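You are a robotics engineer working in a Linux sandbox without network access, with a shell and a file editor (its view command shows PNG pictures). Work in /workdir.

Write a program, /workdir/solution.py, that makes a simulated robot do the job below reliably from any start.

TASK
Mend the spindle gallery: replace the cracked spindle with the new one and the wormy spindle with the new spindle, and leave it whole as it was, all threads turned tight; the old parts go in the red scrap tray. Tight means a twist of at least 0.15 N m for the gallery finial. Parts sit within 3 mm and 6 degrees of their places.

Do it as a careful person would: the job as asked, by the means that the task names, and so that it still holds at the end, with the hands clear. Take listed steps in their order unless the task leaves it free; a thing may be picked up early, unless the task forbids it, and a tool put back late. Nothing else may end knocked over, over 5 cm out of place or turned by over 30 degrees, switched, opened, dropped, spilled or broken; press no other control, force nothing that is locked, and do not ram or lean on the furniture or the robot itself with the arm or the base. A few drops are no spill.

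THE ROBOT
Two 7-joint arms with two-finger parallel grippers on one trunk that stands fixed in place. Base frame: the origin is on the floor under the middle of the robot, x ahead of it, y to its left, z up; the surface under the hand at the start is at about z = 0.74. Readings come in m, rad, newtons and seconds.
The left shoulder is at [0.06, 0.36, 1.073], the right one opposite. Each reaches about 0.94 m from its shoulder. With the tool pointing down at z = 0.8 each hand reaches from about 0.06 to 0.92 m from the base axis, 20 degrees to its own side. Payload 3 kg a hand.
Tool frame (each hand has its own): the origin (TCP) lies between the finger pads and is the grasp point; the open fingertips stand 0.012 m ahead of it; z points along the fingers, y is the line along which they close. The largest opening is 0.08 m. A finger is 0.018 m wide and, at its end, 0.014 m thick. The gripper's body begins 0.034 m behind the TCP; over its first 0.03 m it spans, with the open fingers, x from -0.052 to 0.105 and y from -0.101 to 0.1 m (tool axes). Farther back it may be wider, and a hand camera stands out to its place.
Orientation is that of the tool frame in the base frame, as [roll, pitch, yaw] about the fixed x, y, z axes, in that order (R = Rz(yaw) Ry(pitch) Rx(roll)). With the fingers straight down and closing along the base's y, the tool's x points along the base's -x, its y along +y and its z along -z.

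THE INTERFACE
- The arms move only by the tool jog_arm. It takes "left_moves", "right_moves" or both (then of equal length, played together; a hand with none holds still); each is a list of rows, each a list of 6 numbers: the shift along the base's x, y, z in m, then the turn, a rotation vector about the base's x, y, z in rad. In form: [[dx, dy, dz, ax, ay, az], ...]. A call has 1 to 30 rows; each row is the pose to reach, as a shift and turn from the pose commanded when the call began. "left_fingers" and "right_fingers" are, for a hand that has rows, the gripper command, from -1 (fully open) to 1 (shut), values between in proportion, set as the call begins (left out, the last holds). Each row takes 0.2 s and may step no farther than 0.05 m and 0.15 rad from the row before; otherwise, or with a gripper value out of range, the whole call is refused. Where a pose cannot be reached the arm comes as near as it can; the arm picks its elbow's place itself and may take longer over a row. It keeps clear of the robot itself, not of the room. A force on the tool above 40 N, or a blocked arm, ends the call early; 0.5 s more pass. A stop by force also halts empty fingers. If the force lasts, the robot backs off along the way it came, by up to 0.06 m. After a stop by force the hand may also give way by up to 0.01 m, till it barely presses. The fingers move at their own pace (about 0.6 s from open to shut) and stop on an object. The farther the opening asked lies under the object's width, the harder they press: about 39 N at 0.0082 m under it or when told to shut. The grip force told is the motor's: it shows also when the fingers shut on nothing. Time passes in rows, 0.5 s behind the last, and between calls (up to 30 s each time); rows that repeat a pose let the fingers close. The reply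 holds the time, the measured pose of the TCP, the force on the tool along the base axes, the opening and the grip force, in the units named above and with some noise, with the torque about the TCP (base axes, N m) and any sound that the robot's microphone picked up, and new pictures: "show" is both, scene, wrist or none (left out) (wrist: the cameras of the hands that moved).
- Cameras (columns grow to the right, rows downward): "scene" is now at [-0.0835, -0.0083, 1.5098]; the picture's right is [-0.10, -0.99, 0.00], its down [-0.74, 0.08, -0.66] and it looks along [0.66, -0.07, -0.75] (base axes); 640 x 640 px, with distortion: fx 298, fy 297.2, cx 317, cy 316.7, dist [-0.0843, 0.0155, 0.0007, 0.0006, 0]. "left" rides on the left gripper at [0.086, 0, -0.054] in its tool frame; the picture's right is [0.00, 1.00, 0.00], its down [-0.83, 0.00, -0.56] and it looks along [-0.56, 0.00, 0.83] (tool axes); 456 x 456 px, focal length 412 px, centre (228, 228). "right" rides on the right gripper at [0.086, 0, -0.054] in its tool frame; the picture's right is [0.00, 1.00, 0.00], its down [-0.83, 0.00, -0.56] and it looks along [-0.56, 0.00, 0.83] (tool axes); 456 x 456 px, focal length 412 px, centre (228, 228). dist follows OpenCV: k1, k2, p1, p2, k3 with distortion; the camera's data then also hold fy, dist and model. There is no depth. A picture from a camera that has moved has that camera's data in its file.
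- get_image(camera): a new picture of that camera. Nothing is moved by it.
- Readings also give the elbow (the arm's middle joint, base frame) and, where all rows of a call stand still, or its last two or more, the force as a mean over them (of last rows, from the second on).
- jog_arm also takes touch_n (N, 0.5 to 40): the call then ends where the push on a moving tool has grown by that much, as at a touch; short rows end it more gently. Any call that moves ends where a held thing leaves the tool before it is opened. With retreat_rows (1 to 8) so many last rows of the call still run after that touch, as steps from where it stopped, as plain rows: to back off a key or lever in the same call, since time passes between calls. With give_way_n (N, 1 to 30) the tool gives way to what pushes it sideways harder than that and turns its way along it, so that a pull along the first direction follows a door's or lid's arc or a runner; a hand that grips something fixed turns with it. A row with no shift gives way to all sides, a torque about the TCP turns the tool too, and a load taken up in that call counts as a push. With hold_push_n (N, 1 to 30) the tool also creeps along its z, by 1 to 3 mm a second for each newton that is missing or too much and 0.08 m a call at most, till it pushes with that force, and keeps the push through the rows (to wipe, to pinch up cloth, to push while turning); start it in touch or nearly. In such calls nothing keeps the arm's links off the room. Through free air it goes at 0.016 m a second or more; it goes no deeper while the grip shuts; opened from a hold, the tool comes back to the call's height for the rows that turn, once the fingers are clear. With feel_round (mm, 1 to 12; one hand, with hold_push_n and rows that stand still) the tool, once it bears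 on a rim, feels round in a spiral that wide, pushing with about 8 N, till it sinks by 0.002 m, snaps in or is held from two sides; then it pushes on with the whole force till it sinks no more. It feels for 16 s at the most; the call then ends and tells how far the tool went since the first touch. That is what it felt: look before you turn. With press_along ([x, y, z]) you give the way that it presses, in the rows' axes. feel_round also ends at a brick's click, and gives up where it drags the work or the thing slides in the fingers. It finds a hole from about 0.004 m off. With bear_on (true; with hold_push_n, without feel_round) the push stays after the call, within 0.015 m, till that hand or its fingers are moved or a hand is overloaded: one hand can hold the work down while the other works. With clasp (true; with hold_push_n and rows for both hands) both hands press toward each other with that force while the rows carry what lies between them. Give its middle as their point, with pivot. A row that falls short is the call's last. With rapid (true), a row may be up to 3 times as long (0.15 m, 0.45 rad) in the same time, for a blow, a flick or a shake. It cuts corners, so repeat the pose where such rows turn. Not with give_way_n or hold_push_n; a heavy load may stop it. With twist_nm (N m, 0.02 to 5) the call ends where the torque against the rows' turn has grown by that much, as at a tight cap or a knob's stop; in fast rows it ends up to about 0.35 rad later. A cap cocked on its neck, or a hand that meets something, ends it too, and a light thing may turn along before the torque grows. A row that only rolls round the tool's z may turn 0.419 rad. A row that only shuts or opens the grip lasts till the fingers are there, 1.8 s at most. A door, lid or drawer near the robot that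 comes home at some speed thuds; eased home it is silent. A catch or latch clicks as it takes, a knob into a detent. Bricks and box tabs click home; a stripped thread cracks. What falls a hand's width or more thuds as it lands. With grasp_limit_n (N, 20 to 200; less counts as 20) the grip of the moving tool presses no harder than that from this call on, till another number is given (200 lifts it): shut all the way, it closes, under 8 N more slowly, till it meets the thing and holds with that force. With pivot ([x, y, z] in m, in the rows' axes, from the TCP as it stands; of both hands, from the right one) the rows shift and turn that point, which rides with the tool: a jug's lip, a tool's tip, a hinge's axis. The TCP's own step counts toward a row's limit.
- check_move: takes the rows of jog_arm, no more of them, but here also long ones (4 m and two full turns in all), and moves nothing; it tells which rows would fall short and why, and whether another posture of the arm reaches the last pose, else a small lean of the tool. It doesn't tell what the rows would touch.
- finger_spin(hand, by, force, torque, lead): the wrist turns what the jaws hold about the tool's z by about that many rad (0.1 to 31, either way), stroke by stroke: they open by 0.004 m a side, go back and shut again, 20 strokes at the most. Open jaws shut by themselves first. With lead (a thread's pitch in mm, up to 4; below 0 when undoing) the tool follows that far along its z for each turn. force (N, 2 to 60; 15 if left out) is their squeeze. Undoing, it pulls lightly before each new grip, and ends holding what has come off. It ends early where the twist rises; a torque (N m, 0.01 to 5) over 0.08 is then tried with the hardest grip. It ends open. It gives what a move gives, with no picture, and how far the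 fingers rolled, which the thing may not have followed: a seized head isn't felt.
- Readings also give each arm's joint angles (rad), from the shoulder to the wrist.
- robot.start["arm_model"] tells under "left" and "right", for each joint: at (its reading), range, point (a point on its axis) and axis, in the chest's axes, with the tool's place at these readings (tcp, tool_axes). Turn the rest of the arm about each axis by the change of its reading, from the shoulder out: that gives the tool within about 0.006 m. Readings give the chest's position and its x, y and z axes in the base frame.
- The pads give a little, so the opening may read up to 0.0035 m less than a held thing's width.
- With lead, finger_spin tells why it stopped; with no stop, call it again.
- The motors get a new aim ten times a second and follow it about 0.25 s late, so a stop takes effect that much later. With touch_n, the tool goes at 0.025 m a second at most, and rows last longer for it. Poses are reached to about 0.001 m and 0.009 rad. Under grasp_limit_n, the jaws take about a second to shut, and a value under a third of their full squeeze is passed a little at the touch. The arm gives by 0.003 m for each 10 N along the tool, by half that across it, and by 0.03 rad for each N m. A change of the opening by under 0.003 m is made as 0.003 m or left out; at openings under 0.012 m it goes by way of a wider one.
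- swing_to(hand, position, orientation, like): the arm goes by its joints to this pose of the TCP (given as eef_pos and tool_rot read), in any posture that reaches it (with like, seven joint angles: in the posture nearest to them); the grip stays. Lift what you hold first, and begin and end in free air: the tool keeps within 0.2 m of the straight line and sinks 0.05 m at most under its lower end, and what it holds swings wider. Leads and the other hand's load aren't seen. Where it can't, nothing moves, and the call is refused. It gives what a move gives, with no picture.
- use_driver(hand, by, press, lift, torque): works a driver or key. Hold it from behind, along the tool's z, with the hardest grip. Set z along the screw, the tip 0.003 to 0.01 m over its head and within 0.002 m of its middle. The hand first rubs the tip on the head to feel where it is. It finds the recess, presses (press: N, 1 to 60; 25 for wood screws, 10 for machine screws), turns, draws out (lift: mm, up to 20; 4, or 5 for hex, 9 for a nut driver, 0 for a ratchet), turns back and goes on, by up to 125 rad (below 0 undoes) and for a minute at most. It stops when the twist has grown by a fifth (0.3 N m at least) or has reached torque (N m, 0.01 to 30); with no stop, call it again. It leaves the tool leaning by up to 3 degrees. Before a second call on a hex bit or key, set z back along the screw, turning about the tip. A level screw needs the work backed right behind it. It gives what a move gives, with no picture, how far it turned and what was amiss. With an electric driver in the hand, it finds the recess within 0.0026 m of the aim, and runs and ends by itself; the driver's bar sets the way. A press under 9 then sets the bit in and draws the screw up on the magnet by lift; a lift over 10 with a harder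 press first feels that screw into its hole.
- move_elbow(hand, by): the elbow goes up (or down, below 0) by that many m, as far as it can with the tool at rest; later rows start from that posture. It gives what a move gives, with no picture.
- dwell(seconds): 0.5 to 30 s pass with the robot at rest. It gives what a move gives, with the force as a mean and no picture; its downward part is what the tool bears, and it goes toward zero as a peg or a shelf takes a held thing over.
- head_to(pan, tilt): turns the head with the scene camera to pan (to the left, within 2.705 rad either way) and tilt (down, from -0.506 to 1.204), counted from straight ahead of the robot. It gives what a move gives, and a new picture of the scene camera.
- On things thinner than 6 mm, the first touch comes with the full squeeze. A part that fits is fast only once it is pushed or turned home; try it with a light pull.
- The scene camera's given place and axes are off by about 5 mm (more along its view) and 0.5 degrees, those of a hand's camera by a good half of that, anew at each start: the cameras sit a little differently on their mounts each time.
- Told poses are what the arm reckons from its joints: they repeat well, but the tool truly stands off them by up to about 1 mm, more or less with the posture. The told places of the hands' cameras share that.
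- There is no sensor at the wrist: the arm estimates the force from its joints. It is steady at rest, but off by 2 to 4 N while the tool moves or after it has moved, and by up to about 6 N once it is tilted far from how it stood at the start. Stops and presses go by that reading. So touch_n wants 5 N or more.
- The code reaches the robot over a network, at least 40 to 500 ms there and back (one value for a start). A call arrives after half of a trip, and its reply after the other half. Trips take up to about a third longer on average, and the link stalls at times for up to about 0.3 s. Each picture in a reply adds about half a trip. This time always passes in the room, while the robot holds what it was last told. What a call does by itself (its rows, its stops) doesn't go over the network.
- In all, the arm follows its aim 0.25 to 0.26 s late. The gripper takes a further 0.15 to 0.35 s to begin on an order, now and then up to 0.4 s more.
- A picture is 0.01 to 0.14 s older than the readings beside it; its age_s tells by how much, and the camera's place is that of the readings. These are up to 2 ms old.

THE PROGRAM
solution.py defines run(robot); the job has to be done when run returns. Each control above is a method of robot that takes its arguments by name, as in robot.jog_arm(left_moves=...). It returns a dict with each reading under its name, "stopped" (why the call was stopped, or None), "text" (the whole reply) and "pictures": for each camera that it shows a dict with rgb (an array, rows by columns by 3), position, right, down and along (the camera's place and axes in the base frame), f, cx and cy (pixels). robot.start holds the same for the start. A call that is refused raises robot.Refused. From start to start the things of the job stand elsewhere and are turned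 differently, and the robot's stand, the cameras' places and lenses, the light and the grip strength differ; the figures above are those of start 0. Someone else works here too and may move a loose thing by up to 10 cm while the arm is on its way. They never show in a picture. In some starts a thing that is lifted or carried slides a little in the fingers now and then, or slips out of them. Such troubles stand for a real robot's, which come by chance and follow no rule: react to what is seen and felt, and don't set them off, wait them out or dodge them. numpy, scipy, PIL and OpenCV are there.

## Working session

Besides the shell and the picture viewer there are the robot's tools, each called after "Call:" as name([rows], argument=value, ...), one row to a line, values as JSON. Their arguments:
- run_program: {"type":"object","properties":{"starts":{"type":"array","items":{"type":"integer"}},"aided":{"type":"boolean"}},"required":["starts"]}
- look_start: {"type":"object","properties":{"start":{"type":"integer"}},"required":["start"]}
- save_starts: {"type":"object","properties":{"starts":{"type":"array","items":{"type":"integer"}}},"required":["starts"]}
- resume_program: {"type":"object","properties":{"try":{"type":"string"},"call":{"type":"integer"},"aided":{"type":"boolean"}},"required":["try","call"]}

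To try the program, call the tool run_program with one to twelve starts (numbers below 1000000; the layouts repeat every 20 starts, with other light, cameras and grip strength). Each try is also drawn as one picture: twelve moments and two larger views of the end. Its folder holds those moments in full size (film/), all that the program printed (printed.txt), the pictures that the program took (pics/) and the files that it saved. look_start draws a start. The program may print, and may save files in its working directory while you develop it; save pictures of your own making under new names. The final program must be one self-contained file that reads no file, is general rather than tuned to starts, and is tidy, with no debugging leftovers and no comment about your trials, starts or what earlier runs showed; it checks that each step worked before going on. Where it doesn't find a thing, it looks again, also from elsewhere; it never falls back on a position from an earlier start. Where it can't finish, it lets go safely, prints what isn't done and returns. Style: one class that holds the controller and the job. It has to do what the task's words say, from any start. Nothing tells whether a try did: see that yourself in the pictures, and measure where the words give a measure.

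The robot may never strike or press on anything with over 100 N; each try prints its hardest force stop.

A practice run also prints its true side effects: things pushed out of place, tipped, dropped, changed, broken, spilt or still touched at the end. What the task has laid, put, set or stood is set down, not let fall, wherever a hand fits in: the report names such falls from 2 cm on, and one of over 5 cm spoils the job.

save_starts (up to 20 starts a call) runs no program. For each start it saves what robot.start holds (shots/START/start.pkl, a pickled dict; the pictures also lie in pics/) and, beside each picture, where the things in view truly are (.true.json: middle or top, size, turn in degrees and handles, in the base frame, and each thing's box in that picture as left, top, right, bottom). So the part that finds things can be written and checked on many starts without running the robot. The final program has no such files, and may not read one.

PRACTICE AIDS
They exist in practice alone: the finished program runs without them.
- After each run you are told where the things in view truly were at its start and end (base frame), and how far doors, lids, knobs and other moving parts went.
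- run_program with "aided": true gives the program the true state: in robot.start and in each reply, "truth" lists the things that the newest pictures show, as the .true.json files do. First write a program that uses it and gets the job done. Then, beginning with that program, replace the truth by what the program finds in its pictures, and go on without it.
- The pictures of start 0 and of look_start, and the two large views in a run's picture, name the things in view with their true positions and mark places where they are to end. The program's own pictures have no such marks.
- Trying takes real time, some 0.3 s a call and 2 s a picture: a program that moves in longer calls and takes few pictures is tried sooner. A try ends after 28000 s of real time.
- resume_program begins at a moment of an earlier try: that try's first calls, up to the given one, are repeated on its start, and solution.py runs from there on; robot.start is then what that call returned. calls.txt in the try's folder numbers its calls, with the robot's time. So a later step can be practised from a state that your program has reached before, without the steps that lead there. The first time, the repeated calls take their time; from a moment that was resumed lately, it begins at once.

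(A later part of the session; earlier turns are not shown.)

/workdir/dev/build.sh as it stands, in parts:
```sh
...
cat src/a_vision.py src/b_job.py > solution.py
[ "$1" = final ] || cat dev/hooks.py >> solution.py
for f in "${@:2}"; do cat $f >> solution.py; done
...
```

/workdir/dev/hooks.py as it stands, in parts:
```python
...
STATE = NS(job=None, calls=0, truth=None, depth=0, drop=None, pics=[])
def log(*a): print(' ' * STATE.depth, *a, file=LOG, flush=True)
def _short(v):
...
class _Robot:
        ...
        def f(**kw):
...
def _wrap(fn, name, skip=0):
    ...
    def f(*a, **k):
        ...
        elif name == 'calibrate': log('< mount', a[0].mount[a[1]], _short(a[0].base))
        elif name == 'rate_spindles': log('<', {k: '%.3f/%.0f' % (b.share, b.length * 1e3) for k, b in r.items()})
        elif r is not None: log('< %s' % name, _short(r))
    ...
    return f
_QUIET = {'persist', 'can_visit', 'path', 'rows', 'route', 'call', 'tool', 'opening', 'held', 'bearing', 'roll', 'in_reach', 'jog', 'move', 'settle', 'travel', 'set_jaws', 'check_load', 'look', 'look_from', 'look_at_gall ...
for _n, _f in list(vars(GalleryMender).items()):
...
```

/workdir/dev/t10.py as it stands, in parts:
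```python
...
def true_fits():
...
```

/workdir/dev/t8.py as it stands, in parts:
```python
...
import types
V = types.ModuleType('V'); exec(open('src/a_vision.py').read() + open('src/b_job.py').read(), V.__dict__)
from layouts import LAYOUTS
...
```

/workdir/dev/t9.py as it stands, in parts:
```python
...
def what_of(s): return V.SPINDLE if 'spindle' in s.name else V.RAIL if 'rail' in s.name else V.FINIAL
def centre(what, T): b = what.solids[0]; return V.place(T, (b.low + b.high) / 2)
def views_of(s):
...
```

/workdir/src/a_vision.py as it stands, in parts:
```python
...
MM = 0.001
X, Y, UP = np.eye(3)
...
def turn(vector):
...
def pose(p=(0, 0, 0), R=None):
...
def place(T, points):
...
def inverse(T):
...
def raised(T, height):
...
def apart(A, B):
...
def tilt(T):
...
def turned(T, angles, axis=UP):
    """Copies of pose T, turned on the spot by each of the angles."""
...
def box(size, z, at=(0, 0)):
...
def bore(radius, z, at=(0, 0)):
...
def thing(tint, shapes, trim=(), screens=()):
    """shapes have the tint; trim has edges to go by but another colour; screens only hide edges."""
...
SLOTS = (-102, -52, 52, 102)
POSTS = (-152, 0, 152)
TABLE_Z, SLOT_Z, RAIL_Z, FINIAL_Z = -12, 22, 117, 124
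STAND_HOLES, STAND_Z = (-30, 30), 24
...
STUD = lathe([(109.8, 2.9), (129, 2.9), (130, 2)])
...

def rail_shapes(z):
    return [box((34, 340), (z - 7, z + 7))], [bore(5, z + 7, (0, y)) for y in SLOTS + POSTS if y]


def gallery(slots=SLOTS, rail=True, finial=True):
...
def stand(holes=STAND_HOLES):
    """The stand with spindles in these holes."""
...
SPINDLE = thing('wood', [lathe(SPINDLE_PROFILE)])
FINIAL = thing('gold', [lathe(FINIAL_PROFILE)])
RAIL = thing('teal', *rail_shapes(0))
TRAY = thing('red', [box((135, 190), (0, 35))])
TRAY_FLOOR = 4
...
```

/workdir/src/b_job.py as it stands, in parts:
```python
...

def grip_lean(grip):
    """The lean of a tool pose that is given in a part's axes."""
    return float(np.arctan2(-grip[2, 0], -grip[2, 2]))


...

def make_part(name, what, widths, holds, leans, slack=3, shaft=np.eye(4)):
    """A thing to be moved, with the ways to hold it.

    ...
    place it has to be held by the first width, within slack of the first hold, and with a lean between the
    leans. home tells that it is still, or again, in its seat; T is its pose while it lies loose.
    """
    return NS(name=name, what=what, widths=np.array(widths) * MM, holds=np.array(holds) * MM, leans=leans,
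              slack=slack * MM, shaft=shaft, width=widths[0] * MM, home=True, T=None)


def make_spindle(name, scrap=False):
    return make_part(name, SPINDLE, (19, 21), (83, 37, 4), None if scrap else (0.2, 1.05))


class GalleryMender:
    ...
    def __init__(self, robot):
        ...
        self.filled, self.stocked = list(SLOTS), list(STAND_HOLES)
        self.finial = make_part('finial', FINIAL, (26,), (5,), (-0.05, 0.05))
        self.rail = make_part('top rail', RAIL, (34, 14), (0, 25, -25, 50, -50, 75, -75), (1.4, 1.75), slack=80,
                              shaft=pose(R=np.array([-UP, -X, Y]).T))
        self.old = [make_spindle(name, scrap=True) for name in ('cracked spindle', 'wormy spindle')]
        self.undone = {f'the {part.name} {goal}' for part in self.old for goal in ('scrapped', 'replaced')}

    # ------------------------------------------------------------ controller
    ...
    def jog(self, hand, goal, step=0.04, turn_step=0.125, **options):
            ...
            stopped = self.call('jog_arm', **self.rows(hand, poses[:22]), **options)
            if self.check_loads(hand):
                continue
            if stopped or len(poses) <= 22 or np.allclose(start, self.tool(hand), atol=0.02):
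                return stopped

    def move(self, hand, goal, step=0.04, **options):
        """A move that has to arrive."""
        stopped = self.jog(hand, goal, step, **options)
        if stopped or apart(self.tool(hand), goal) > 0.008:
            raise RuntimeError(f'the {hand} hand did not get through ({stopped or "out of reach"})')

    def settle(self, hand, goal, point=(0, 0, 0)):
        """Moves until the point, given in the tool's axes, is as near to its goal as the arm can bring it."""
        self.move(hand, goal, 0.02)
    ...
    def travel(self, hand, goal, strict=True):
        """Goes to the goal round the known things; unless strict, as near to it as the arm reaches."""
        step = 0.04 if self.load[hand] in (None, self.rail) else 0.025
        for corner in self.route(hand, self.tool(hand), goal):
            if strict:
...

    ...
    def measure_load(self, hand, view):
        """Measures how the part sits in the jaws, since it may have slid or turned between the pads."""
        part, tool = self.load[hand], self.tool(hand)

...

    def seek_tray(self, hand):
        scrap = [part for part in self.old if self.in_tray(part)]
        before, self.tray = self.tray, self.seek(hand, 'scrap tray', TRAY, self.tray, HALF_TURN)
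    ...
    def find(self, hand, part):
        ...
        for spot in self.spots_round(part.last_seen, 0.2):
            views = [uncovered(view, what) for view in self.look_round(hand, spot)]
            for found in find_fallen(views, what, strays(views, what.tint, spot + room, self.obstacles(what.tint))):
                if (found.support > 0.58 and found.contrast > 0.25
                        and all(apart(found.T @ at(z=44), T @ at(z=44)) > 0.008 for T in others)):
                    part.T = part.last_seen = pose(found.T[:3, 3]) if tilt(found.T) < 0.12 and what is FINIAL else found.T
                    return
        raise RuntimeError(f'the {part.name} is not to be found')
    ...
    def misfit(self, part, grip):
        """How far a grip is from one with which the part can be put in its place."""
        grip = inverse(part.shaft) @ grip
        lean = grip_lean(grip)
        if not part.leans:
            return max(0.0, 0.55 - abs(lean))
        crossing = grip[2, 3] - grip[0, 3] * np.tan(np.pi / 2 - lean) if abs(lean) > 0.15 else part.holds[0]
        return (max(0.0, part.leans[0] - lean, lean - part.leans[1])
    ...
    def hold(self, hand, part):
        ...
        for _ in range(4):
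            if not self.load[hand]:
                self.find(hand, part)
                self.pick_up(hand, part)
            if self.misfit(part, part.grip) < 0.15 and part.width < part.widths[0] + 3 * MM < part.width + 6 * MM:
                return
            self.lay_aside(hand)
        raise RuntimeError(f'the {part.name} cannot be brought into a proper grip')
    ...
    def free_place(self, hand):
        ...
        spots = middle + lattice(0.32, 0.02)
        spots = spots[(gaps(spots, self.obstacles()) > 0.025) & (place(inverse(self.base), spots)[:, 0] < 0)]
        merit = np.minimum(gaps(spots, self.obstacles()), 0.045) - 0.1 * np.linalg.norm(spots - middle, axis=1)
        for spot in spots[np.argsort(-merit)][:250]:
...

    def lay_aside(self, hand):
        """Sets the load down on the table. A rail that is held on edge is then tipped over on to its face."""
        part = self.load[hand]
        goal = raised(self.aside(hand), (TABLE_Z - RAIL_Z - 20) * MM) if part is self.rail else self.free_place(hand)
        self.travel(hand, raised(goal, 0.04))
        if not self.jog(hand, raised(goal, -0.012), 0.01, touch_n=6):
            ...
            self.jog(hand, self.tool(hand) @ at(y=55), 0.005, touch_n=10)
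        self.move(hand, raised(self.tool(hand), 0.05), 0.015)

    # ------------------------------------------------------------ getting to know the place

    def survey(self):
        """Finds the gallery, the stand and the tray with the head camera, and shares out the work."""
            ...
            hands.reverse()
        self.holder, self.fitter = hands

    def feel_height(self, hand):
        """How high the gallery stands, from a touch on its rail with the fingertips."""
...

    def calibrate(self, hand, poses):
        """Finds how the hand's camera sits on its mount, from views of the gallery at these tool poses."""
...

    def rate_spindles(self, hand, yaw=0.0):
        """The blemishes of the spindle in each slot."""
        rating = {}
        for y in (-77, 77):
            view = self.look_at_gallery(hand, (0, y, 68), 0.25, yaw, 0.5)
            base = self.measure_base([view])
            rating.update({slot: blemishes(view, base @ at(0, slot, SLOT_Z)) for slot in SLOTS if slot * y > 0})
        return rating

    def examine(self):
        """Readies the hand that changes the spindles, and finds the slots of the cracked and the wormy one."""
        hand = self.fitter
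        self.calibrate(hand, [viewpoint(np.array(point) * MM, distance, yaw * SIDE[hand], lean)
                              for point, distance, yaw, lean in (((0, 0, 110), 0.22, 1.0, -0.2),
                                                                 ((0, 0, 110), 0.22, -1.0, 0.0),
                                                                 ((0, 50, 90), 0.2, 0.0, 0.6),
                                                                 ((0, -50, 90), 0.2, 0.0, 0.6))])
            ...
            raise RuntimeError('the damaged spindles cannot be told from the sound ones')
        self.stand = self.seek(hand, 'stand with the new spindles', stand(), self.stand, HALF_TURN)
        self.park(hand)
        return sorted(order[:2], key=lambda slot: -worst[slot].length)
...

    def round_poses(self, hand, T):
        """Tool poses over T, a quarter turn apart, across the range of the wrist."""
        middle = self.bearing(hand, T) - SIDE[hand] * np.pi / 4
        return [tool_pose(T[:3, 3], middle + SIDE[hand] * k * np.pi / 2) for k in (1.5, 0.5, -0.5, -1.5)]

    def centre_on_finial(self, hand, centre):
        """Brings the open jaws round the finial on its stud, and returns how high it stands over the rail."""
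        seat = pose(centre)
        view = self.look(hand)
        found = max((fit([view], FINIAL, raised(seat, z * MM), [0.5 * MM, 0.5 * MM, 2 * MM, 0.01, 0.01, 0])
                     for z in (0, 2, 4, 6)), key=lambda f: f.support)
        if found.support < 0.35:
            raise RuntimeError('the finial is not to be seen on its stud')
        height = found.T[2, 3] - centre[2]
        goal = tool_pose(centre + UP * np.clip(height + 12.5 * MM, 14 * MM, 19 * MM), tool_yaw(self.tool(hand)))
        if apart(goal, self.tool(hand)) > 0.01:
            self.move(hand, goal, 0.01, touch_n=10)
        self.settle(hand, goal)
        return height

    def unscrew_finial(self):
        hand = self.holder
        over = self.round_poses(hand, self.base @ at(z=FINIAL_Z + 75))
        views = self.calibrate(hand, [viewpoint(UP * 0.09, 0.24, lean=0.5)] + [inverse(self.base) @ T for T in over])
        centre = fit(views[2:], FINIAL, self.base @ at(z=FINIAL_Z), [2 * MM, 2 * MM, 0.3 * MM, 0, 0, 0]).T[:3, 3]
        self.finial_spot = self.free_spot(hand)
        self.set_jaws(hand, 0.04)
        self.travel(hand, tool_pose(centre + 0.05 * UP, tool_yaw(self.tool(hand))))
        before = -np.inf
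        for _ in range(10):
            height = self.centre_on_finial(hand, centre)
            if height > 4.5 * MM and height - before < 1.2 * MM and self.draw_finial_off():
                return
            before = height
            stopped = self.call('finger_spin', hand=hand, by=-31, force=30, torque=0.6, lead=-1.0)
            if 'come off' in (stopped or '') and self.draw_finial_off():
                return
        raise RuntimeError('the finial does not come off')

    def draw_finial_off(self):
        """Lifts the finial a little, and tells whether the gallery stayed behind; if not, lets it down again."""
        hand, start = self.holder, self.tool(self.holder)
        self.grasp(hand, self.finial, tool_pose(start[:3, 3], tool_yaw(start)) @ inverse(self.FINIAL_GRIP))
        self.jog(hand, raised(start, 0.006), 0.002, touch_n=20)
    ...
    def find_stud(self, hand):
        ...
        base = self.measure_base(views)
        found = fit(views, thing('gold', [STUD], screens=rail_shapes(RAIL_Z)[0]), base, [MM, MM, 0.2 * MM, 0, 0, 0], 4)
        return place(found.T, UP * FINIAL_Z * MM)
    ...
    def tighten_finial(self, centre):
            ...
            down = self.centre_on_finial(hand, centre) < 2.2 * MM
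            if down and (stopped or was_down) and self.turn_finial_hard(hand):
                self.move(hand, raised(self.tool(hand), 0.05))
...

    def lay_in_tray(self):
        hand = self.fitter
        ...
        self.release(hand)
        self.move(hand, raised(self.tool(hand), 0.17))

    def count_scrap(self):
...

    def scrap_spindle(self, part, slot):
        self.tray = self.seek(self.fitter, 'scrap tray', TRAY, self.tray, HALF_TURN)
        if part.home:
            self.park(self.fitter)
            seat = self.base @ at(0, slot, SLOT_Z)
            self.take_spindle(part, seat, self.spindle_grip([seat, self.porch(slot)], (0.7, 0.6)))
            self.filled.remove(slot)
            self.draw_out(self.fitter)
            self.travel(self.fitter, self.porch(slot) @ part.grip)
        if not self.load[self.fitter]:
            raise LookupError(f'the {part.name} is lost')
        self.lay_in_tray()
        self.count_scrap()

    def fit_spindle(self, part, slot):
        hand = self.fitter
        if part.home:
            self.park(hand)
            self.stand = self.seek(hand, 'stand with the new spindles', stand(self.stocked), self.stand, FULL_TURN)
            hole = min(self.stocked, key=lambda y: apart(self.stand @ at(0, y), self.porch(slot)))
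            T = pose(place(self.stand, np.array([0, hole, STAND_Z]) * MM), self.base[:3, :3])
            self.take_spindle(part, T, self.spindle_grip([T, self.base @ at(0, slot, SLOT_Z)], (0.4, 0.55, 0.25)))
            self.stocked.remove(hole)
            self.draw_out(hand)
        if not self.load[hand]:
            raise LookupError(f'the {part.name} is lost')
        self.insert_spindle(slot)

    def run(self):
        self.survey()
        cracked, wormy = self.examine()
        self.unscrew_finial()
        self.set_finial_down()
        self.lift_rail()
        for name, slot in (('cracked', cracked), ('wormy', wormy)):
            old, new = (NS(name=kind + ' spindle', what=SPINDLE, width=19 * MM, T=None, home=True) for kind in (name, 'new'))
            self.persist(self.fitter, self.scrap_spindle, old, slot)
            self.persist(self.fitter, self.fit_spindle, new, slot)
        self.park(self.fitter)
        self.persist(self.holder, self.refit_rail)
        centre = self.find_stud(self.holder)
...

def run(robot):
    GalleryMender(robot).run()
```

```bash
cd /workdir && cp src/b_job.py dev/b_job_v19_half.py && python3 - <<'EOF'
import re
s = open('src/b_job.py').read()
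head = s[:s.index("    # ------------------------------------------------------------ getting to know the place")]
old_tail = s[len(head):]
def block(name):
    m = re.search(r'    def %s\(.*?(?=\n    def |\n    # -----|\n\ndef run)' % name, old_tail, re.S)
    return m.group(0).rstrip('\n') + '\n'

def sub(a, b):
    global head
    assert head.count(a) == 1, (a, head.count(a))
    head = head.replace(a, b)

sub('''def make_part(name, what, widths, holds, leans, slack=3, shaft=np.eye(4)):''', '''def make_part(name, what, widths, holds, leans, slack=6):''')
sub('''    leans. home tells that it is still, or again, in its seat; T is its pose while it lies loose.
    """
    return NS(name=name, what=what, widths=np.array(widths) * MM, holds=np.array(holds) * MM, leans=leans,
              slack=slack * MM, shaft=shaft, width=widths[0] * MM, home=True, T=None)''',
'''    leans. home tells that it is still, or again, in its seat; T is its pose while it is known to lie loose.
    """
    return NS(name=name, what=what, widths=np.array(widths) * MM, holds=np.array(holds) * MM, leans=leans,
              slack=slack * MM, shaft=np.eye(4), home=True, T=None, last_seen=None)''')
sub("None if scrap else (0.2, 1.05))", "None if scrap else (0.15, 1.05))")
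sub('''        self.finial = make_part('finial', FINIAL, (26,), (5,), (-0.05, 0.05))
        self.rail = make_part('top rail', RAIL, (34, 14), (0, 25, -25, 50, -50, 75, -75), (1.4, 1.75), slack=80,
                              shaft=pose(R=np.array([-UP, -X, Y]).T))
        self.old = [make_spindle(name, scrap=True) for name in ('cracked spindle', 'wormy spindle')]
        self.undone = {f'the {part.name} {goal}' for part in self.old for goal in ('scrapped', 'replaced')}
''', '''        self.finial = make_part('finial', FINIAL, (26,), (5,), (-0.02, 0.02))
        self.rail = make_part('top rail', RAIL, (34, 14), (0, 25, -25, 50, -50, 75, -75), (1.2, 1.95), slack=90)
        self.old = [make_spindle(name, scrap=True) for name in ('cracked spindle', 'wormy spindle')]
        self.undone = [f'the {part.name} is not {goal}' for part in self.old for goal in ('in the tray', 'replaced')]
''')
sub("        step = 0.04 if self.load[hand] in (None, self.rail) else 0.025\n", "        step = 0.025 if self.load[hand] else 0.04\n")
sub('''        """Measures how the part sits in the jaws, since it may have slid or turned between the pads."""
        part, tool''', '''        """Measures how the part sits in the jaws, since it may have slid or turned. Tells whether it was seen."""
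        part, tool''')
sub('''            self.check_loads(hand)
            raise RuntimeError(f'the {part.name} is not to be seen in the {hand} hand')
        part.grip = inverse(found.T) @ tool
''', '''            self.check_loads(hand)
            return False
        part.grip = inverse(found.T) @ tool
        return True

    def look_past_load(self, hand):
        """Measures the load, and returns the view past it. A load that cannot be made out is set down."""
        part, view = self.load[hand], self.look(hand)
        if not self.measure_load(hand, view):
            self.lay_aside(hand)
            raise RuntimeError(f'the {part.name} was not to be seen in the {hand} hand')
        return self.past_load(hand, view)
''')
sub('''    def seek_tray(self, hand):
''', '''    def in_tray(self, part):
        if part.T is None:
            return False
        ends = place(inverse(self.tray) @ part.T, np.outer([-5, 92], UP * MM))
        return (np.abs(ends[:, :2]) < TRAY.solids[0].high[:2]).all() and ends[:, 2].mean() < TRAY.solids[0].high[2]

    def seek_tray(self, hand):
''')
sub('''            views = [uncovered(view, what) for view in self.look_round(hand, spot)]
''', '''            views = self.look_round(hand, spot)
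''')
sub('''                    part.T = part.last_seen = pose(found.T[:3, 3]) if tilt(found.T) < 0.12 and what is FINIAL else found.T
''', '''                    stands = what is FINIAL and tilt(found.T) < 0.12
                    part.T = part.last_seen = pose(found.T[:3, 3]) if stands else found.T
''')
sub("crossing = grip[2, 3] - grip[0, 3] * np.tan(np.pi / 2 - lean) if abs(lean) > 0.15 else part.holds[0]",
    "crossing = grip[2, 3] + grip[0, 3] / np.tan(lean) if abs(lean) > 0.15 else part.holds[0]")
sub('''        grip = inverse(part.shaft) @ grip
        lean = grip_lean(grip)
''', '''        grip = untwisted(inverse(part.shaft) @ grip)
        lean = grip_lean(grip)
''')
sub('''def grip_lean(grip):
''', '''def untwisted(grip):
    """A tool pose that is given in a part's axes, turned round the part's z until it has no yaw."""
    return pose(R=turn(-UP * tool_yaw(grip))) @ grip


def grip_lean(grip):
''')
sub('''            if not self.load[hand]:
                self.find(hand, part)
                self.pick_up(hand, part)
            if self.misfit(part, part.grip) < 0.15 and part.width < part.widths[0] + 3 * MM < part.width + 6 * MM:
''', '''            if not self.load[hand]:
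                if part.T is None:
                    self.find(hand, part)
                self.pick_up(hand, part)
            if self.misfit(part, part.grip) < 0.05 and abs(part.width - part.widths[0]) < 3 * MM:
''')
sub('''        spots = spots[(gaps(spots, self.obstacles()) > 0.025) & (place(inverse(self.base), spots)[:, 0] < 0)]
''', '''        spots = spots[(gaps(spots, self.obstacles()) > 0.025) & (np.abs((spots - middle) @ self.base[:3, 0]) < 0.11)]
''')
sub('''        goal = raised(self.aside(hand), (TABLE_Z - RAIL_Z - 20) * MM) if part is self.rail else self.free_place(hand)
''', '''        goal = self.beside_gallery(TABLE_Z + 7) @ part.grip if part is self.rail else self.free_place(hand)
''')
sub('''    def lay_aside(self, hand):
''', '''    def beside_gallery(self, height):
        """Where the rail waits."""
        return self.base @ at(0, 550 * SIDE[self.holder], height)

    def lay_aside(self, hand):
''')

tail = '''    # ------------------------------------------------------------ getting to know the place

''' + block('survey').replace('''        self.holder, self.fitter = hands
''', '''        self.holder, self.fitter = hands
        self.rail.shaft = pose(R=np.array([-UP, X * SIDE[self.holder], -Y * SIDE[self.holder]]).T)
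''') + '\n' + block('feel_height') + '\n' + block('calibrate') + '''
    def rate_spindles(self, hand, yaw=0.0):
        """For each slot, the blemishes of its spindle and whether that stands in its place."""
        rating = {}
        for y in (-77, 77):
            view = self.look_at_gallery(hand, (0, y, 68), 0.25, yaw, 0.5)
            base = self.measure_base([view])
            view = covered(view, self.obstacles('teal'))
            for slot in (slot for slot in SLOTS if slot * y > 0):
                seat = base @ at(0, slot, SLOT_Z)
                found = fit([view], SPINDLE, seat, [MM, MM, 2 * MM, 0.03, 0.03, 0])
                rating[slot] = blemishes(view, seat)
                rating[slot].seated = found.support > 0.4 and apart(found.T, seat) < 4 * MM
        return rating

''' + block('examine').replace('''        self.stand = self.seek(hand, 'stand with the new spindles', stand(), self.stand, HALF_TURN)
''', '''        self.seek_stand(hand)
''') + '''
    def round_poses(self, hand, T):
        """Tool poses over T, a quarter turn apart, across the range of the wrist."""
        middle = self.bearing(hand, T) - SIDE[hand] * np.pi / 4
        return [tool_pose(T[:3, 3], middle + SIDE[hand] * k * np.pi / 2) for k in (1.5, 0.5, -0.5, -1.5)]

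    def measure_finial(self):
        """Readies the hand that takes the gallery apart, and looks at the finial and at the table for it."""
        hand = self.holder
        over = self.round_poses(hand, self.base @ at(z=FINIAL_Z + 75))
        views = self.calibrate(hand, [viewpoint(UP * 0.09, 0.24, lean=0.5)] + [inverse(self.base) @ T for T in over])
        self.stud = fit(views[2:], FINIAL, self.base @ at(z=FINIAL_Z), [2 * MM, 2 * MM, 0.3 * MM, 0, 0, 0]).T
        self.seek_tray(hand)
        self.look_round(hand, place(self.base, np.array([-130, 0, TABLE_Z]) * MM))

    # ------------------------------------------------------------ the finial

    def track_finial(self):
        """Looks for a finial that has got away; it may be on its stud after all."""
        finial = self.finial
        if not finial.home and not self.load[self.holder] and finial.T is None:
            self.find(self.holder, finial)
            if apart(finial.T, self.stud) < 9 * MM and tilt(finial.T) < 0.15:
                finial.home, finial.T = True, None

    def hover_over_finial(self):
        hand = self.holder
        self.set_jaws(hand, 0.04)
        self.travel(hand, self.round_poses(hand, raised(self.stud, 0.05))[2])

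    def centre_on_finial(self):
        """Brings the open jaws round the finial on its stud, and returns how high it stands over the rail."""
        hand, view = self.holder, self.look(self.holder)
        found = max((fit([view], FINIAL, raised(self.stud, z * MM), [0.5 * MM, 0.5 * MM, 2 * MM, 0.01, 0.01, 0])
                     for z in (0, 2, 4, 6)), key=lambda f: f.support)
        if found.support < 0.35:
            self.finial.home, self.finial.last_seen = False, self.stud
            self.set_jaws(hand, 0.04)
            raise RuntimeError('the finial is not to be seen on its stud')
        height = found.T[2, 3] - self.stud[2, 3]
        goal = tool_pose(self.stud[:3, 3] + UP * np.clip(height + 12.5 * MM, 14 * MM, 19 * MM), tool_yaw(self.tool(hand)))
        if apart(goal, self.tool(hand)) > 0.01:
            self.move(hand, goal, 0.01, touch_n=10)
        self.settle(hand, goal)
        return height

    def unscrew_finial(self):
        self.hover_over_finial()
        before = -np.inf
        for _ in range(10):
            height = self.centre_on_finial()
            if height > 4.5 * MM and height - before < 1.2 * MM and self.draw_finial_off():
                return
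            before = height
            stopped = self.call('finger_spin', hand=self.holder, by=-31, force=30, torque=0.6, lead=-1.0)
            if 'come off' in (stopped or '') and self.draw_finial_off():
                return
        raise RuntimeError('the finial does not come off')

''' + block('draw_finial_off').replace("self.grasp(hand, self.finial, tool_pose(start[:3, 3], tool_yaw(start)) @ inverse(self.FINIAL_GRIP))", "self.grasp(hand, self.finial, self.FINIAL_GRIP)") + '''
    def remove_finial(self):
        self.track_finial()
        if self.finial.home:
            self.unscrew_finial()
        self.hold(self.holder, self.finial)
        self.lay_aside(self.holder)
        self.finial.T = upright(self.finial.last_seen)

    def measure_stud(self):
        """Measures from all round where the finial has to sit, and sees that the rail lies in its place."""
        hand = self.holder
        self.set_jaws(hand, 0.05)
        views = [self.look_from(hand, T) for T in self.round_poses(hand, self.base @ at(z=FINIAL_Z + 50))]
        base = self.measure_base(views)
        rail = fit(views, RAIL, base @ at(z=RAIL_Z), [MM, MM, 3 * MM, 0.02, 0.02, 0.005], 10)
        if rail.support < 0.4 or apart(rail.T, base @ at(z=RAIL_Z)) > 2.5 * MM:
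            self.rail.home = False
            raise RuntimeError('the rail does not lie in its place')
        found = fit(views, thing('gold', [STUD], screens=RAIL_BAR), base, [MM, MM, 0.2 * MM, 0, 0, 0], 4)
        self.stud = upright(found.T @ at(z=FINIAL_Z))

    def start_finial(self):
        """Sets the finial on top of its stud. The touch tells how far it has slid down, the picture the rest."""
        hand, finial = self.holder, self.finial
        top = raised(self.stud, STUD_LENGTH * MM)
        for _ in range(4):
            self.hold(hand, finial)
            self.travel(hand, raised(top, 0.025) @ finial.grip)
            self.settle(hand, raised(top, 0.008) @ finial.grip)
            touched = self.jog(hand, raised(self.tool(hand), -0.014), 0.0015, touch_n=5)
            resting = raised(self.held(hand), top[2, 3] - self.held(hand)[2, 3])
            found = fit([tinted(self.look(hand), 'gold')], FINIAL, resting, [4 * MM, 0.3 * MM, 0.1 * MM, 0, 0.05, 0],
                        24, axes=self.tool(hand))
            finial.grip = inverse(found.T) @ self.tool(hand)
            if touched and apart(found.T, top) < 2 * MM and tilt(found.T) < 0.08:
                self.load[hand], finial.home = None, True
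                return
            self.move(hand, raised(self.tool(hand), 0.025))
        raise RuntimeError('the finial does not come to sit on its stud')

''' + block('turn_finial_hard') + '''
    def refit_finial(self):
        hand, was_down = self.holder, False
        self.track_finial()
        if self.finial.home:
            self.hover_over_finial()
            self.centre_on_finial()
        else:
            self.seek_tray(hand)
            self.start_finial()
        for _ in range(9):
            stopped = self.call('finger_spin', hand=hand, by=31, force=15, torque=0.3, lead=1.0)
            down = self.centre_on_finial() < 2.2 * MM
            if down and (stopped or was_down) and self.turn_finial_hard(hand):
                self.move(hand, raised(self.tool(hand), 0.05))
                return
            was_down = down
        raise RuntimeError('the finial does not turn tight')

    # ------------------------------------------------------------ the rail

    def remove_rail(self):
        hand, rail = self.holder, self.rail
        if rail.home:
            grip = rail.shaft @ tool_pose(lean=np.pi / 2) @ at(z=-3)
            self.set_jaws(hand, 0.05)
            view = self.look_from(hand, self.base @ at(z=RAIL_Z + 45) @ grip)
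            found = fit([view], RAIL, self.base @ at(z=RAIL_Z), [1.5 * MM, 1.5 * MM, 0.5 * MM, 0, 0, 0.005])
            if found.support < 0.45:
                raise RuntimeError('the rail is not to be seen on the gallery')
            self.move(hand, found.T @ grip, 0.01, touch_n=10)
            self.settle(hand, found.T @ grip)
            self.grasp(hand, rail, grip)
            self.move(hand, raised(self.tool(hand), 0.03), 0.005, touch_n=15)
        self.hold(hand, rail)
        self.travel(hand, self.beside_gallery(RAIL_Z) @ rail.grip, strict=False)
        self.jog(hand, self.beside_gallery(TABLE_Z + 45) @ rail.grip, 0.01, touch_n=8)

    def lower_rail(self):
        hand, rail = self.holder, self.rail
        self.hold(hand, rail)
        for x, y in self.NUDGES:
            views = []
            for back in (45, 0):
                self.travel(hand, self.base @ at(-back, 0, RAIL_Z + 48) @ rail.grip, strict=False)
                views.append(self.look_past_load(hand))
            seat = self.measure_base(views) @ at(x, y, RAIL_Z)
            self.settle(hand, raised(seat, 0.024) @ rail.grip)
            self.jog(hand, raised(self.tool(hand), -0.028), 0.003, touch_n=8)
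            if self.held(hand)[2, 3] - seat[2, 3] < 4 * MM:
                self.release(hand)
                rail.home = True
                self.move(hand, raised(self.tool(hand), 0.05))
                return
            self.move(hand, raised(seat, 0.04) @ rail.grip, 0.01)
        raise RuntimeError('the rail does not go down over its pins')

    def refit_rail(self):
        if not self.rail.home:
            self.lower_rail()
        self.measure_stud()

    # ------------------------------------------------------------ the spindles

    def stance(self, stops, grips):
        """The first of the grips on an upright spindle, turned round it if need be, that serves at all the stops."""
        for yaw, grip in itertools.product((0.0, -0.3, 0.3, -0.6, 0.6), grips):
            poses = [T @ pose(R=turn(UP * yaw)) @ grip for T in stops]
            if (all(gaps(place(T, HAND_SKIN), self.obstacles()).min() > 2 * MM for T in poses)
                    and self.can_visit(self.fitter, *poses)):
                return pose(R=turn(UP * yaw)) @ grip
        raise RuntimeError('the hand has no room at the spindle, or does not reach it')

    def draw_spindle(self, part, T, stop, leans):
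        """Grips the spindle that stands at pose T by its upper collar, ready to take it to the stop."""
        hand = self.fitter
        self.park(hand)
        grip = self.stance([T, stop], [tool_pose(part.holds[0] * UP, 0, lean) for lean in leans])
        self.set_jaws(hand, 0.034)
        view = self.look_from(hand, raised(T @ grip @ at(z=-35), 0.015))
        found = locate(view, SPINDLE, T, 0.006, spread=(2 * MM, 2 * MM, 0.5 * MM, 0.01, 0.01, 0))
        if found.support < 0.4:
            raise RuntimeError(f'the {part.name} is not to be seen in its place')
        goal = pose(place(found.T, grip[:3, 3]), T[:3, :3] @ grip[:3, :3])
        self.move(hand, goal, 0.01, touch_n=10)
        self.settle(hand, goal)
        self.grasp(hand, part, grip)

    def porch(self, slot):
        """Where a spindle is carried in front of its slot, clear of the gallery."""
        return self.base @ at(-100, 0.7 * slot, SLOT_Z + 26)

    def tray_pose(self, hand):
        """The tool pose that lays the held spindle in the tray, nearly level and with its foot on the floor."""
        grip, options = self.load[hand].grip, []
        axis = np.linspace(-11, 102, 8)[:, None] * UP * MM
        tip = min(abs(grip_lean(grip)) + 0.55, np.pi / 2)
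        level = at(x=-43) @ pose(R=turn(Y * tip) @ turn(-UP * np.arctan2(grip[1, 2], grip[0, 2])))
        others = [(SPINDLE.solids, part.T) for part in self.old if part.T is not None]
        for yaw, x, y in itertools.product(FULL_TURN, (-26, -13, 0, 13, 26), (-40, -20, 0, 20, 40)):
            rest = at(x, y, TRAY_FLOOR + 9.5) @ pose(R=turn(UP * yaw)) @ level
            margin = (TRAY.solids[0].high - 3 * MM - np.abs(place(rest, axis)))[:, :2].min()
            T = self.tray @ rest @ grip
            if margin > 0.015 and self.in_reach(hand, T) and self.in_reach(hand, raised(T, 0.17)):
                room = gaps(place(self.tray @ rest, axis) * [1, 1, 0] + (self.table + 0.014) * UP, others).min()
                rolled = abs(self.roll(hand, T) - self.roll(hand, self.tool(hand)))
                options.append((min(margin, 0.025) + 2 * min(room, 0.016) - 0.004 * rolled, T))
        options = [(merit + 5 * min(self.clearance(raised(T, 0.004), 0.032), 0.008), T)
                   for merit, T in sorted(options, key=lambda o: -o[0])[:120]]
        for _, T in sorted(options, key=lambda o: -o[0]):
            if self.can_visit(hand, T):
                return T
        raise RuntimeError('the tray is out of reach')

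''' + block('lay_in_tray').replace("        self.move(hand, raised(self.tool(hand), 0.17))\n", "        self.move(hand, raised(self.tool(hand), 0.05), 0.015)\n") + '''
    def scrap_spindle(self, part, slot):
        hand = self.fitter
        self.seek_tray(hand)
        if part.home:
            self.draw_spindle(part, self.base @ at(0, slot, SLOT_Z), self.porch(slot), (0.7, 0.6))
            self.filled.remove(slot)
            self.move(hand, raised(self.tool(hand), 0.02), 0.005, touch_n=30)
            self.travel(hand, self.porch(slot) @ part.grip)
        for _ in range(3):
            if self.load[hand]:
                self.lay_in_tray()
            self.find(hand, part)
            if self.in_tray(part):
                return
            self.pick_up(hand, part)
        raise RuntimeError(f'the {part.name} does not stay in the tray')

    def insert_spindle(self, slot):
        hand, over = self.fitter, self.base @ at(0, slot, SLOT_Z + 26)
        part = self.load[hand]
        part.grip = self.stance([self.porch(slot), over, self.base @ at(0, slot, SLOT_Z)], [untwisted(part.grip)])
        for T in (self.porch(slot), over):
            self.travel(hand, T @ part.grip)
        for x, y in self.NUDGES:
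            for height in (18, 14):
                hole = place(self.measure_base([self.look_past_load(hand)]), np.array([x, slot + y, SLOT_Z]) * MM)
                seat = pose(hole, turn(UP * (tool_yaw(self.tool(hand)) - tool_yaw(part.grip))))
                self.settle(hand, raised(seat, height * MM) @ part.grip, place(inverse(part.grip), -11 * MM * UP))
            self.jog(hand, raised(self.tool(hand), -0.017), 0.002, touch_n=5)
            if self.held(hand)[2, 3] - hole[2] < 4 * MM:
                self.release(hand)
                self.filled.append(slot)
                self.move(hand, raised(self.tool(hand) @ at(z=-35), 0.015), 0.015)
                return
            self.move(hand, raised(self.tool(hand), 0.008))
        raise RuntimeError(f'the {part.name} does not go into its hole')

    def fit_spindle(self, part, slot):
        hand = self.fitter
        if part.home:
            self.park(hand)
            self.seek_stand(hand)
            hole = min(self.stocked, key=lambda y: apart(self.stand @ at(0, y), self.porch(slot)))
            T = pose(place(self.stand, np.array([0, hole, STAND_Z]) * MM), self.base[:3, :3])
            self.draw_spindle(part, T, self.base @ at(0, slot, SLOT_Z), (0.4, 0.55, 0.25))
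            self.stocked.remove(hole)
            self.move(hand, raised(self.tool(hand), 0.02), 0.005, touch_n=30)
        if slot not in self.filled:
            self.hold(hand, part)
            self.insert_spindle(slot)

    def check_spindles(self):
        """Sees that a spindle stands in each slot, and puts back any that does not."""
        hand = self.fitter
        self.set_jaws(hand, 0.08)
        for slot, seen in self.rate_spindles(hand).items():
            if not seen.seated and not self.rate_spindles(hand, 0.4)[slot].seated:
                part = make_spindle('spindle')
                part.home, part.last_seen = False, self.base @ at(0, slot, SLOT_Z)
                self.filled = [other for other in self.filled if other != slot]
                self.persist(hand, self.fit_spindle, part, slot)
        self.park(hand)

    # ------------------------------------------------------------ the job

    def persist(self, hand, step, *arguments):
        """Does a step; after a setback, gets the hand clear and takes the step up again."""
        for attempt in range(5):
            try:
                if attempt and hand:
                    self.jog(hand, raised(self.tool(hand), 0.03), 0.01, touch_n=20)
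                return step(*arguments)
            except (RuntimeError, self.robot.Refused) as setback:
                print(f'Setback: {setback}.')
        raise RuntimeError('too many setbacks in one step')

    def replace_spindle(self, old, slot):
        try:
            self.persist(self.fitter, self.scrap_spindle, old, slot)
            self.undone.remove(f'the {old.name} is not in the tray')
        except RuntimeError:
            if old.home or self.load[self.fitter]:
                raise
        self.persist(self.fitter, self.fit_spindle, make_spindle('new spindle'), slot)
        self.undone.remove(f'the {old.name} is not replaced')

    def inspect(self):
        """A last look at the mended gallery."""
        self.set_jaws(self.holder, 0.08)
        for slot, seen in self.rate_spindles(self.holder).items():
            if not seen.seated or seen.share > 0.02:
                self.undone.append(f'the spindle {slot} mm from the middle does not look sound')
        self.park(self.holder)

    def mend(self):
        self.persist(None, self.survey)
        slots = self.persist(self.fitter, self.examine)
        self.persist(self.holder, self.measure_finial)
        self.undone.append('the finial is not tight')
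        self.persist(self.holder, self.remove_finial)
        self.undone.append('the top rail is not back on')
        self.persist(self.holder, self.remove_rail)
        for old, slot in zip(self.old, slots):
            self.replace_spindle(old, slot)
        self.persist(self.fitter, self.check_spindles)
        self.persist(self.holder, self.refit_rail)
        self.undone.remove('the top rail is not back on')
        self.persist(self.holder, self.refit_finial)
        self.undone.remove('the finial is not tight')
        self.persist(self.holder, self.inspect)

    def let_go(self):
        """Sets down what the hands hold, and gets them clear."""
        for hand in SIDE:
            try:
                if self.load[hand]:
                    self.lay_aside(hand)
                self.set_jaws(hand, 0.04)
                self.park(hand)
            except (RuntimeError, self.robot.Refused) as trouble:
                print(f'The {hand} hand stays where it is: {trouble}.')

    def run(self):
        try:
            self.mend()
        except RuntimeError as trouble:
            print(f'Giving up: {trouble}.')
            self.let_go()
        print('Not done: ' + '; '.join(self.undone) + '.' if self.undone else 'The gallery is mended.')


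def run(robot):
    GalleryMender(robot).run()
'''
open('src/b_job.py', 'w').write(head + tail)

v = open('src/a_vision.py').read()
v = v.replace('''def rail_shapes(z):
    return [box((34, 340), (z - 7, z + 7))], [bore(5, z + 7, (0, y)) for y in SLOTS + POSTS if y]
''', '''def rail_shapes(z):
    """The rail's bar and its holes, with its middle at that height."""
    return [box((34, 340), (z - 7, z + 7))], [bore(5, z + 7, (0, y)) for y in SLOTS + POSTS if y]
''')
open('src/a_vision.py', 'w').write(v)
s = open('src/b_job.py').read().replace('screens=RAIL_BAR', 'screens=rail_shapes(RAIL_Z)[0]')
open('src/b_job.py', 'w').write(s)

h = open('dev/hooks.py').read()
h = h.replace("'check_load', ", "'check_loads', 'has_room', 'is_bare', 'misfit', 'spots_round', 'in_tray', 'beside_gallery', 'mend', 'look_past_load', ")
h = h.replace("""        elif name == 'rate_spindles': log('<', {k: '%.3f/%.0f' % (b.share, b.length * 1e3) for k, b in r.items()})""",
"""        elif name == 'rate_spindles': log('<', {k: '%.3f/%.0f/%s' % (b.share, b.length * 1e3, b.seated) for k, b in r.items()})
        elif name == 'find': log('< find', _short(a[2].T))
        elif name == 'plan_grip': log('< plan', _short(r.goal), 'cost %.2f lean %.2f open %.3f' % (r.cost, grip_lean(inverse(a[2].shaft) @ r.grip), r.opening), r.grip[:3, 3])""")
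h = h[:h.index("def run(robot):")] + '''def run(robot):
    STATE.job = GalleryMender(_Robot(robot))
    try: STATE.job.run()
    except Exception as e:
        log(traceback.format_exc()); print('CRASH', repr(e)[:200])
'''
open('dev/hooks.py', 'w').write(h)
EOF
dev/build.sh dev; cat dev/t10.py; cat dev/x_drops.py; cat dev/t8.py; sed -n 1,25p dev/t9.py; python3 -c "
import json,glob
for o in json.load(open(glob.glob('shots/0/pics/*scene*.true.json')[0])): print(o if 'spindle' in o['name'] and 'new' in o['name'] else o['name'])" 2>&1 | cut -c1-250
```

```text
1573 solution.py
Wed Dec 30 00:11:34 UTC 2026
exec(open('dev/t9.py').read().split("if __name__")[0])
import itertools
def job_of(s):
    j = V.GalleryMender.__new__(V.GalleryMender)
    j.shoulder, j.base, j.stand, j.tray, j.table, j.filled, j.stocked = s.shoulder, s.base, s.stand, s.tray, s.table, s.filled, s.stocked
    j.rail = V.NS(home=s.rail_home, T=None); j.finial = V.NS(home=s.finial_home, T=None); j.load = dict(left=None, right=None); j.scrap = []
    return j
def true_fits():
    F = {}
    for k in ('finial', 'rail', 'spindle'): F.update(pickle.load(open('/tmp/fits_%s.pkl' % k, 'rb')))
    seen = {}
    for s in load_samples():
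        what = what_of(s); old = seen.setdefault(s.id[:2] + what.tint, [])
        for T, su, c in F[s.id]:
            if su > 0.6 and (what is not V.SPINDLE or su > 0.68) and all(np.linalg.norm(centre(what, T) - q) > 0.012 for q in old):
                old.append(centre(what, T)); yield s, T; break
def options(j, hand, T, what):
    out = []
    R0 = V.pose(T[:3, 3], V.lying(T[:3, 2]))
    holds = (83, 37, 4) if what is V.SPINDLE else (6,)
    for z, lean, spin, back in itertools.product(holds, np.arange(-11, 12) * 0.2, np.arange(24) * np.pi / 12, (0, 3, 6, 9)):
        G = R0 @ V.pose(R=V.turn(V.UP * spin)) @ V.tool_pose([0, 0, z * MM], 0, lean) @ V.at(z=-back)
        if G[2, 2] > -0.66 or abs(G[2, 1]) > 0.3 or not j.in_reach(hand, G): continue
        tips = V.place(G, V.skin(V.fingers(0.032), 5 * MM)); body = V.place(G, V.HAND_SKIN)
        if tips[:, 2].min() < j.table + 0.5 * MM or body[:, 2].min() < j.table + 3 * MM: continue
        if V.gaps(tips, j.obstacles()).min() < 0.5 * MM: continue
        if V.gaps(body, j.obstacles()).min() < 3 * MM: continue
        out.append((z, round(lean, 1), back))
    return out
if __name__ == '__main__':
  if len(sys.argv) > 1: V.HAND_SKIN = V.skin(V.HAND[:4] + [V.box((90, 90), (-270, -112))])
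  for s, T in true_fits():
    what = what_of(s)
    if what is not V.SPINDLE: continue
    j = job_of(s); o = options(j, s.hand, T, what)
    L = V.inverse(s.base) @ T
    good = [x for x in o if x[0] == 83 and 0 < x[1] <= 1.05]
    print(s.id, s.name[:7], 'foot', (L[:3, 3] * 1e3).round(), 'top', (V.place(L, [0, 0, 0.088]) * 1e3).round(), len(o), 'holds', sorted({x[0] for x in o}), 'direct', min([x[1] for x in good], default=None))

def run(robot):
    job = STATE.job = GalleryMender(_Robot(robot))
    rng = np.random.default_rng(int(np.asarray(robot.start['pictures']['scene']['rgb']).sum()))
    plan = {}
    STATE.drop = lambda part: plan.get(part.name)
    samples = []
    def attempt(hand, part, reach, *steps):
        plan.clear(); plan[part.name] = [rng.uniform(0.03, reach)]
        try:
            for step in steps: step()
            log('NODROP', part.name); return
        except RuntimeError as e:
            if 'slipped' not in str(e): print('other', e); log(traceback.format_exc()); raise
        job.jog(hand, raised(job.tool(hand), 0.03), 0.01, touch_n=20)
        STATE.pics.clear()
        views = job.look_round(hand, np.r_[part.T[:2, 3], job.table + 0.02])
        pics = list(STATE.pics)
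        job.park(hand)
        truth = robot.get_image(camera='scene').get('truth'); STATE.calls += 1
        samples.append(dict(name=part.name, hand=hand, T=part.T, pics=pics, covers=[v.covers for v in views], mount=job.mount[hand], base=job.base, stand=job.stand, tray=job.tray,
                            filled=list(job.filled), stocked=list(job.stocked), rail_home=job.rail.home, finial_home=job.finial.home, truth=truth, truth_hand=STATE.truth, shoulder=job.shoulder, table=job.table))
        pickle.dump(samples, open('samples.pkl', 'wb'))
    try:
        job.survey(); cracked, wormy = job.examine()
        attempt(job.holder, job.finial, 0.28, job.unscrew_finial, job.set_finial_down)
        plan.clear(); job.lift_rail()
        for name, slot in (('cracked', cracked), ('wormy', wormy)):
            old, new = (NS(name=kind + ' spindle', what=SPINDLE, width=19 * MM, T=None, home=True) for kind in (name, 'new'))
            attempt(job.fitter, old, 0.25, lambda: job.scrap_spindle(old, slot))
            attempt(job.fitter, new, 0.2, lambda: job.fit_spindle(new, slot))
        plan.clear(); job.park(job.fitter)
        job.travel(job.holder, job.base @ at(0, 0, RAIL_Z + 35) @ job.rail.grip)
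        attempt(job.holder, job.rail, 0.4, lambda: job.travel(job.holder, job.base @ at(0, -550, RAIL_Z + 35) @ job.rail.grip, strict=False))
    except Exception as e:
        log(traceback.format_exc()); print('FAILED', repr(e)[:200])
import sys, re, time; sys.path.insert(0,'dev')
from dbg import *
import types
V = types.ModuleType('V'); exec(open('src/a_vision.py').read() + open('src/b_job.py').read(), V.__dict__)
from layouts import LAYOUTS
MM = 0.001
def L(f, opening=0.08, mount=np.zeros(6)):
    p = load_pic(f); v = V.make_view(p, mount)
    if 'scene' not in f: v.tool = v.told @ V.inverse(V.CAMERA); v.covers = [(V.fingers(opening), v.tool)]
    return v
def G(run):
    n = int(run.split('start')[1]) % 20
    return V.pose([LAYOUTS[n][0], LAYOUTS[n][1], 0.752])
def pics(run):
    """yields NS(file, hand, opening, mount, truth, next line, step) for each hand picture in the log"""
    lines = open(run + '/log.txt').read().split('\n'); n = dict(left=0, right=0); op = dict(left=.08, right=.08); mount = dict(left=np.zeros(6), right=np.zeros(6))
    files = {h: sorted(glob.glob(run + '/pics/*_%s.png' % h))[1:] for h in n}; cal = None; steps = []
    for i, l in enumerate(lines):
        m = re.search(r's (?:jog_|fing) ([lr]) .* o ([\d.]+) ', l)
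        if m: op['left' if m[1] == 'l' else 'right'] = float(m[2])
        m = re.match(r'( *)> (\w+)(.*)', l)
        if m:
            steps = [s for s in steps if s[0] < len(m[1])] + [(len(m[1]), m[2])]
            if m[2] == 'calibrate': cal = m[3].split()[0]
        m = re.search(r'< mount \[(.*?)\]', l)
        if m: mount[cal] = np.array(m[1].split(), float)
        m = re.search(r'( *)#(\d+) pic (left|right) \|(.*)', l)
        if m:
            h = m[3]; tr = [(t[0].strip(), np.array(eval(t[1])), int(t[2]), int(t[3])) for t in re.findall(r'([a-z ]+) (\[.*?\]) y(-?\d+) t(-?\d+)', m[4])]
            if n[h] < len(files[h]):
                yield V.NS(file=files[h][n[h]], call=int(m[2]), hand=h, opening=op[h], mount=mount[h].copy(), truth=tr, next=lines[i + 1], steps=[s[1] for s in steps if s[0] < len(m[1]) - 1], run=run)
            n[h] += 1
def view_of(p): return L(p.file, p.opening, p.mount)
def tinted(v, t): return V.NS(**{**vars(v), 'rgb': np.dstack([v.tints[t] * 200] * 3).astype('float32')})
exec(open('dev/t8.py').read())
import pickle
from multiprocessing import Pool
def load_samples(pat='runs/018_*/samples.pkl'):
    for f in sorted(glob.glob(pat)):
        for i, s in enumerate(pickle.load(open(f, 'rb'))):
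            s['id'] = '%s.%d' % (f.split('start')[1].split('/')[0], i); yield V.NS(**s)
def known(s):
    g = V.gallery(s.filled, s.rail_home, s.finial_home)
    teal = g.shapes[:g.tinted]
    return dict(teal=[(teal, s.base)], wood=[([x for x in g.solids if not any(x is t for t in teal)], s.base), (V.stand(s.stocked).solids, s.stand)], red=[(V.TRAY_WALLS, s.tray)], gold=[])
def what_of(s): return V.SPINDLE if 'spindle' in s.name else V.RAIL if 'rail' in s.name else V.FINIAL
def centre(what, T): b = what.solids[0]; return V.place(T, (b.low + b.high) / 2)
def views_of(s):
    k = known(s); return [V.covered(V.make_view(p, s.mount, c), sum(k.values(), [])) for p, c in zip(s.pics, s.covers)]
def one(s):
    t = time.time(); what = what_of(s); k = known(s); views = views_of(s)
    grid = (V.lattice(0.26, 0.005)[:, None] + np.arange(0.005, 0.155, 0.005)[:, None] * V.UP).reshape(-1, 3) + [*s.T[:2, 3], s.table]
    pts = V.strays(views, what.tint, grid, k[what.tint])
    fits = V.find_fallen(views, what, pts)
    key = 'spindle' if what is V.SPINDLE else s.name
    tr = [o for o in (s.truth or []) + (s.truth_hand or []) if key in o['name'] and 'leaflet' not in o['name'] and 'centre' in o]
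    out = []; seen = []
    for f in fits:
        c = centre(what, f.T); o = min(tr, key=lambda o: np.linalg.norm(o['centre'] - c)); e = np.linalg.norm(o['centre'] - c) * 1e3
Traceback (most recent call last):
  File "<string>", line 3, in <module>
    for o in json.load(open(glob.glob('shots/0/pics/*scene*.true.json')[0])): print(o if 'spindle' in o['name'] and 'new' in o['name'] else o['name'])
                                                                                                      ~^^^^^^^^
TypeError: string indices must be integers, not 'str'
```

```bash
cd /workdir && python3 -c "
import json,glob
d=json.load(open(glob.glob('shots/0/pics/*scene*.true.json')[0]))
d=d if isinstance(d,list) else [v for v in d.values() if isinstance(v,list)][0]
print([o['name'] for o in d])" | cut -c1-900
cat > dev/t11.py <<'EOF'
exec(open('dev/t10.py').read().split("if __name__")[0])
START = pickle.load(open('shots/0/start.pkl', 'rb'))
def job_of(s):
    j = V.GalleryMender(V.NS(start=START, check_move=lambda **k: dict(text='every row is in reach')))
    j.shoulder, j.base, j.stand, j.tray, j.table, j.filled, j.stocked = s.shoulder, s.base, s.stand, s.tray, s.table, s.filled, s.stocked
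    j.rail.home, j.finial.home, j.holder, j.fitter = s.rail_home, s.finial_home, 'right', 'left'
    j.rail.shaft = V.pose(R=np.array([-V.UP, -V.X, V.Y]).T)
    j.table_views = views_of(s)
    j.can_visit = lambda *a: True
    return j
def one(a):
    s, T = a; what = what_of(s); j = job_of(s); t = time.time()
    part = j.finial if what is V.FINIAL else j.rail if what is V.RAIL else V.make_spindle('new')
    if what is V.FINIAL and V.tilt(T) < 0.12: T = V.pose(T[:3, 3])
    out = '%s %s %s tilt %.2f: ' % (s.id, s.name[:6], (V.place(V.inverse(s.base), centre(what, T)) * 1e3).round().astype(int), V.tilt(T))
    try: p = j.plan_grip(s.hand, part, T)
    except RuntimeError: return out + 'NO GRIP %.0fs' % (time.time() - t)
    m = j.misfit(part, p.grip)
    out += 'c%.1f m%.2f l%.2f o%.0f %.0fs' % (p.cost, m, V.grip_lean(V.inverse(part.shaft) @ p.grip), p.opening * 1e3, time.time() - t)
    part.grip, part.width, part.hang, j.load[s.hand] = p.grip, part.widths[0], 0.03, part; t = time.time()
    if m > 0.05 and what is not V.RAIL or what is V.FINIAL:
        try: F = j.free_place(s.hand); out += ' free %s %.0fs' % ((V.place(V.inverse(s.base), F[:2 + 1, 3]) * 1e3).round().astype(int), time.time() - t)
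        except RuntimeError: out += ' NO PLACE %.0fs' % (time.time() - t)
    elif what is V.SPINDLE:
        try: out += ' yaw %s' % [round(V.tool_yaw(j.stance([j.porch(y), j.base @ V.at(0, y, 22)], [p.grip])), 1) for y in (102, -52)]
        except RuntimeError: out += ' NO STANCE'
    return out
if __name__ == '__main__':
    todo = [(s, T) for s, T in true_fits() if re.search(sys.argv[1], s.id + s.name)]
    with Pool(2) as P:
        for r in P.imap(one, todo): print(r, flush=True)
EOF
time timeout 560 python3 dev/t11.py . 
```

```text
['spindle', 'spindle', 'spindle', 'spindle', 'top rail', 'gallery finial', 'cracked spindle', 'wormy spindle', 'scrap tray', 'spindle gallery leaflet', 'gallery base', 'red scrap tray', 'red tape gun']Traceback (most recent call last):
  File "/workdir/dev/t11.py", line 1, in <module>
    exec(open('dev/t10.py').read().split("if __name__")[0])
    ~~~~^^^^^^^^^^^^^^^^^^^^^^^^^^^^^^^^^^^^^^^^^^^^^^^^^^^
  File "<string>", line 1
    exec(open('dev/t9.py').read().split("
                                        ^
SyntaxError: unterminated string literal (detected at line 1)

real	0m0.057s
user	0m0.042s
sys	0m0.011s
```

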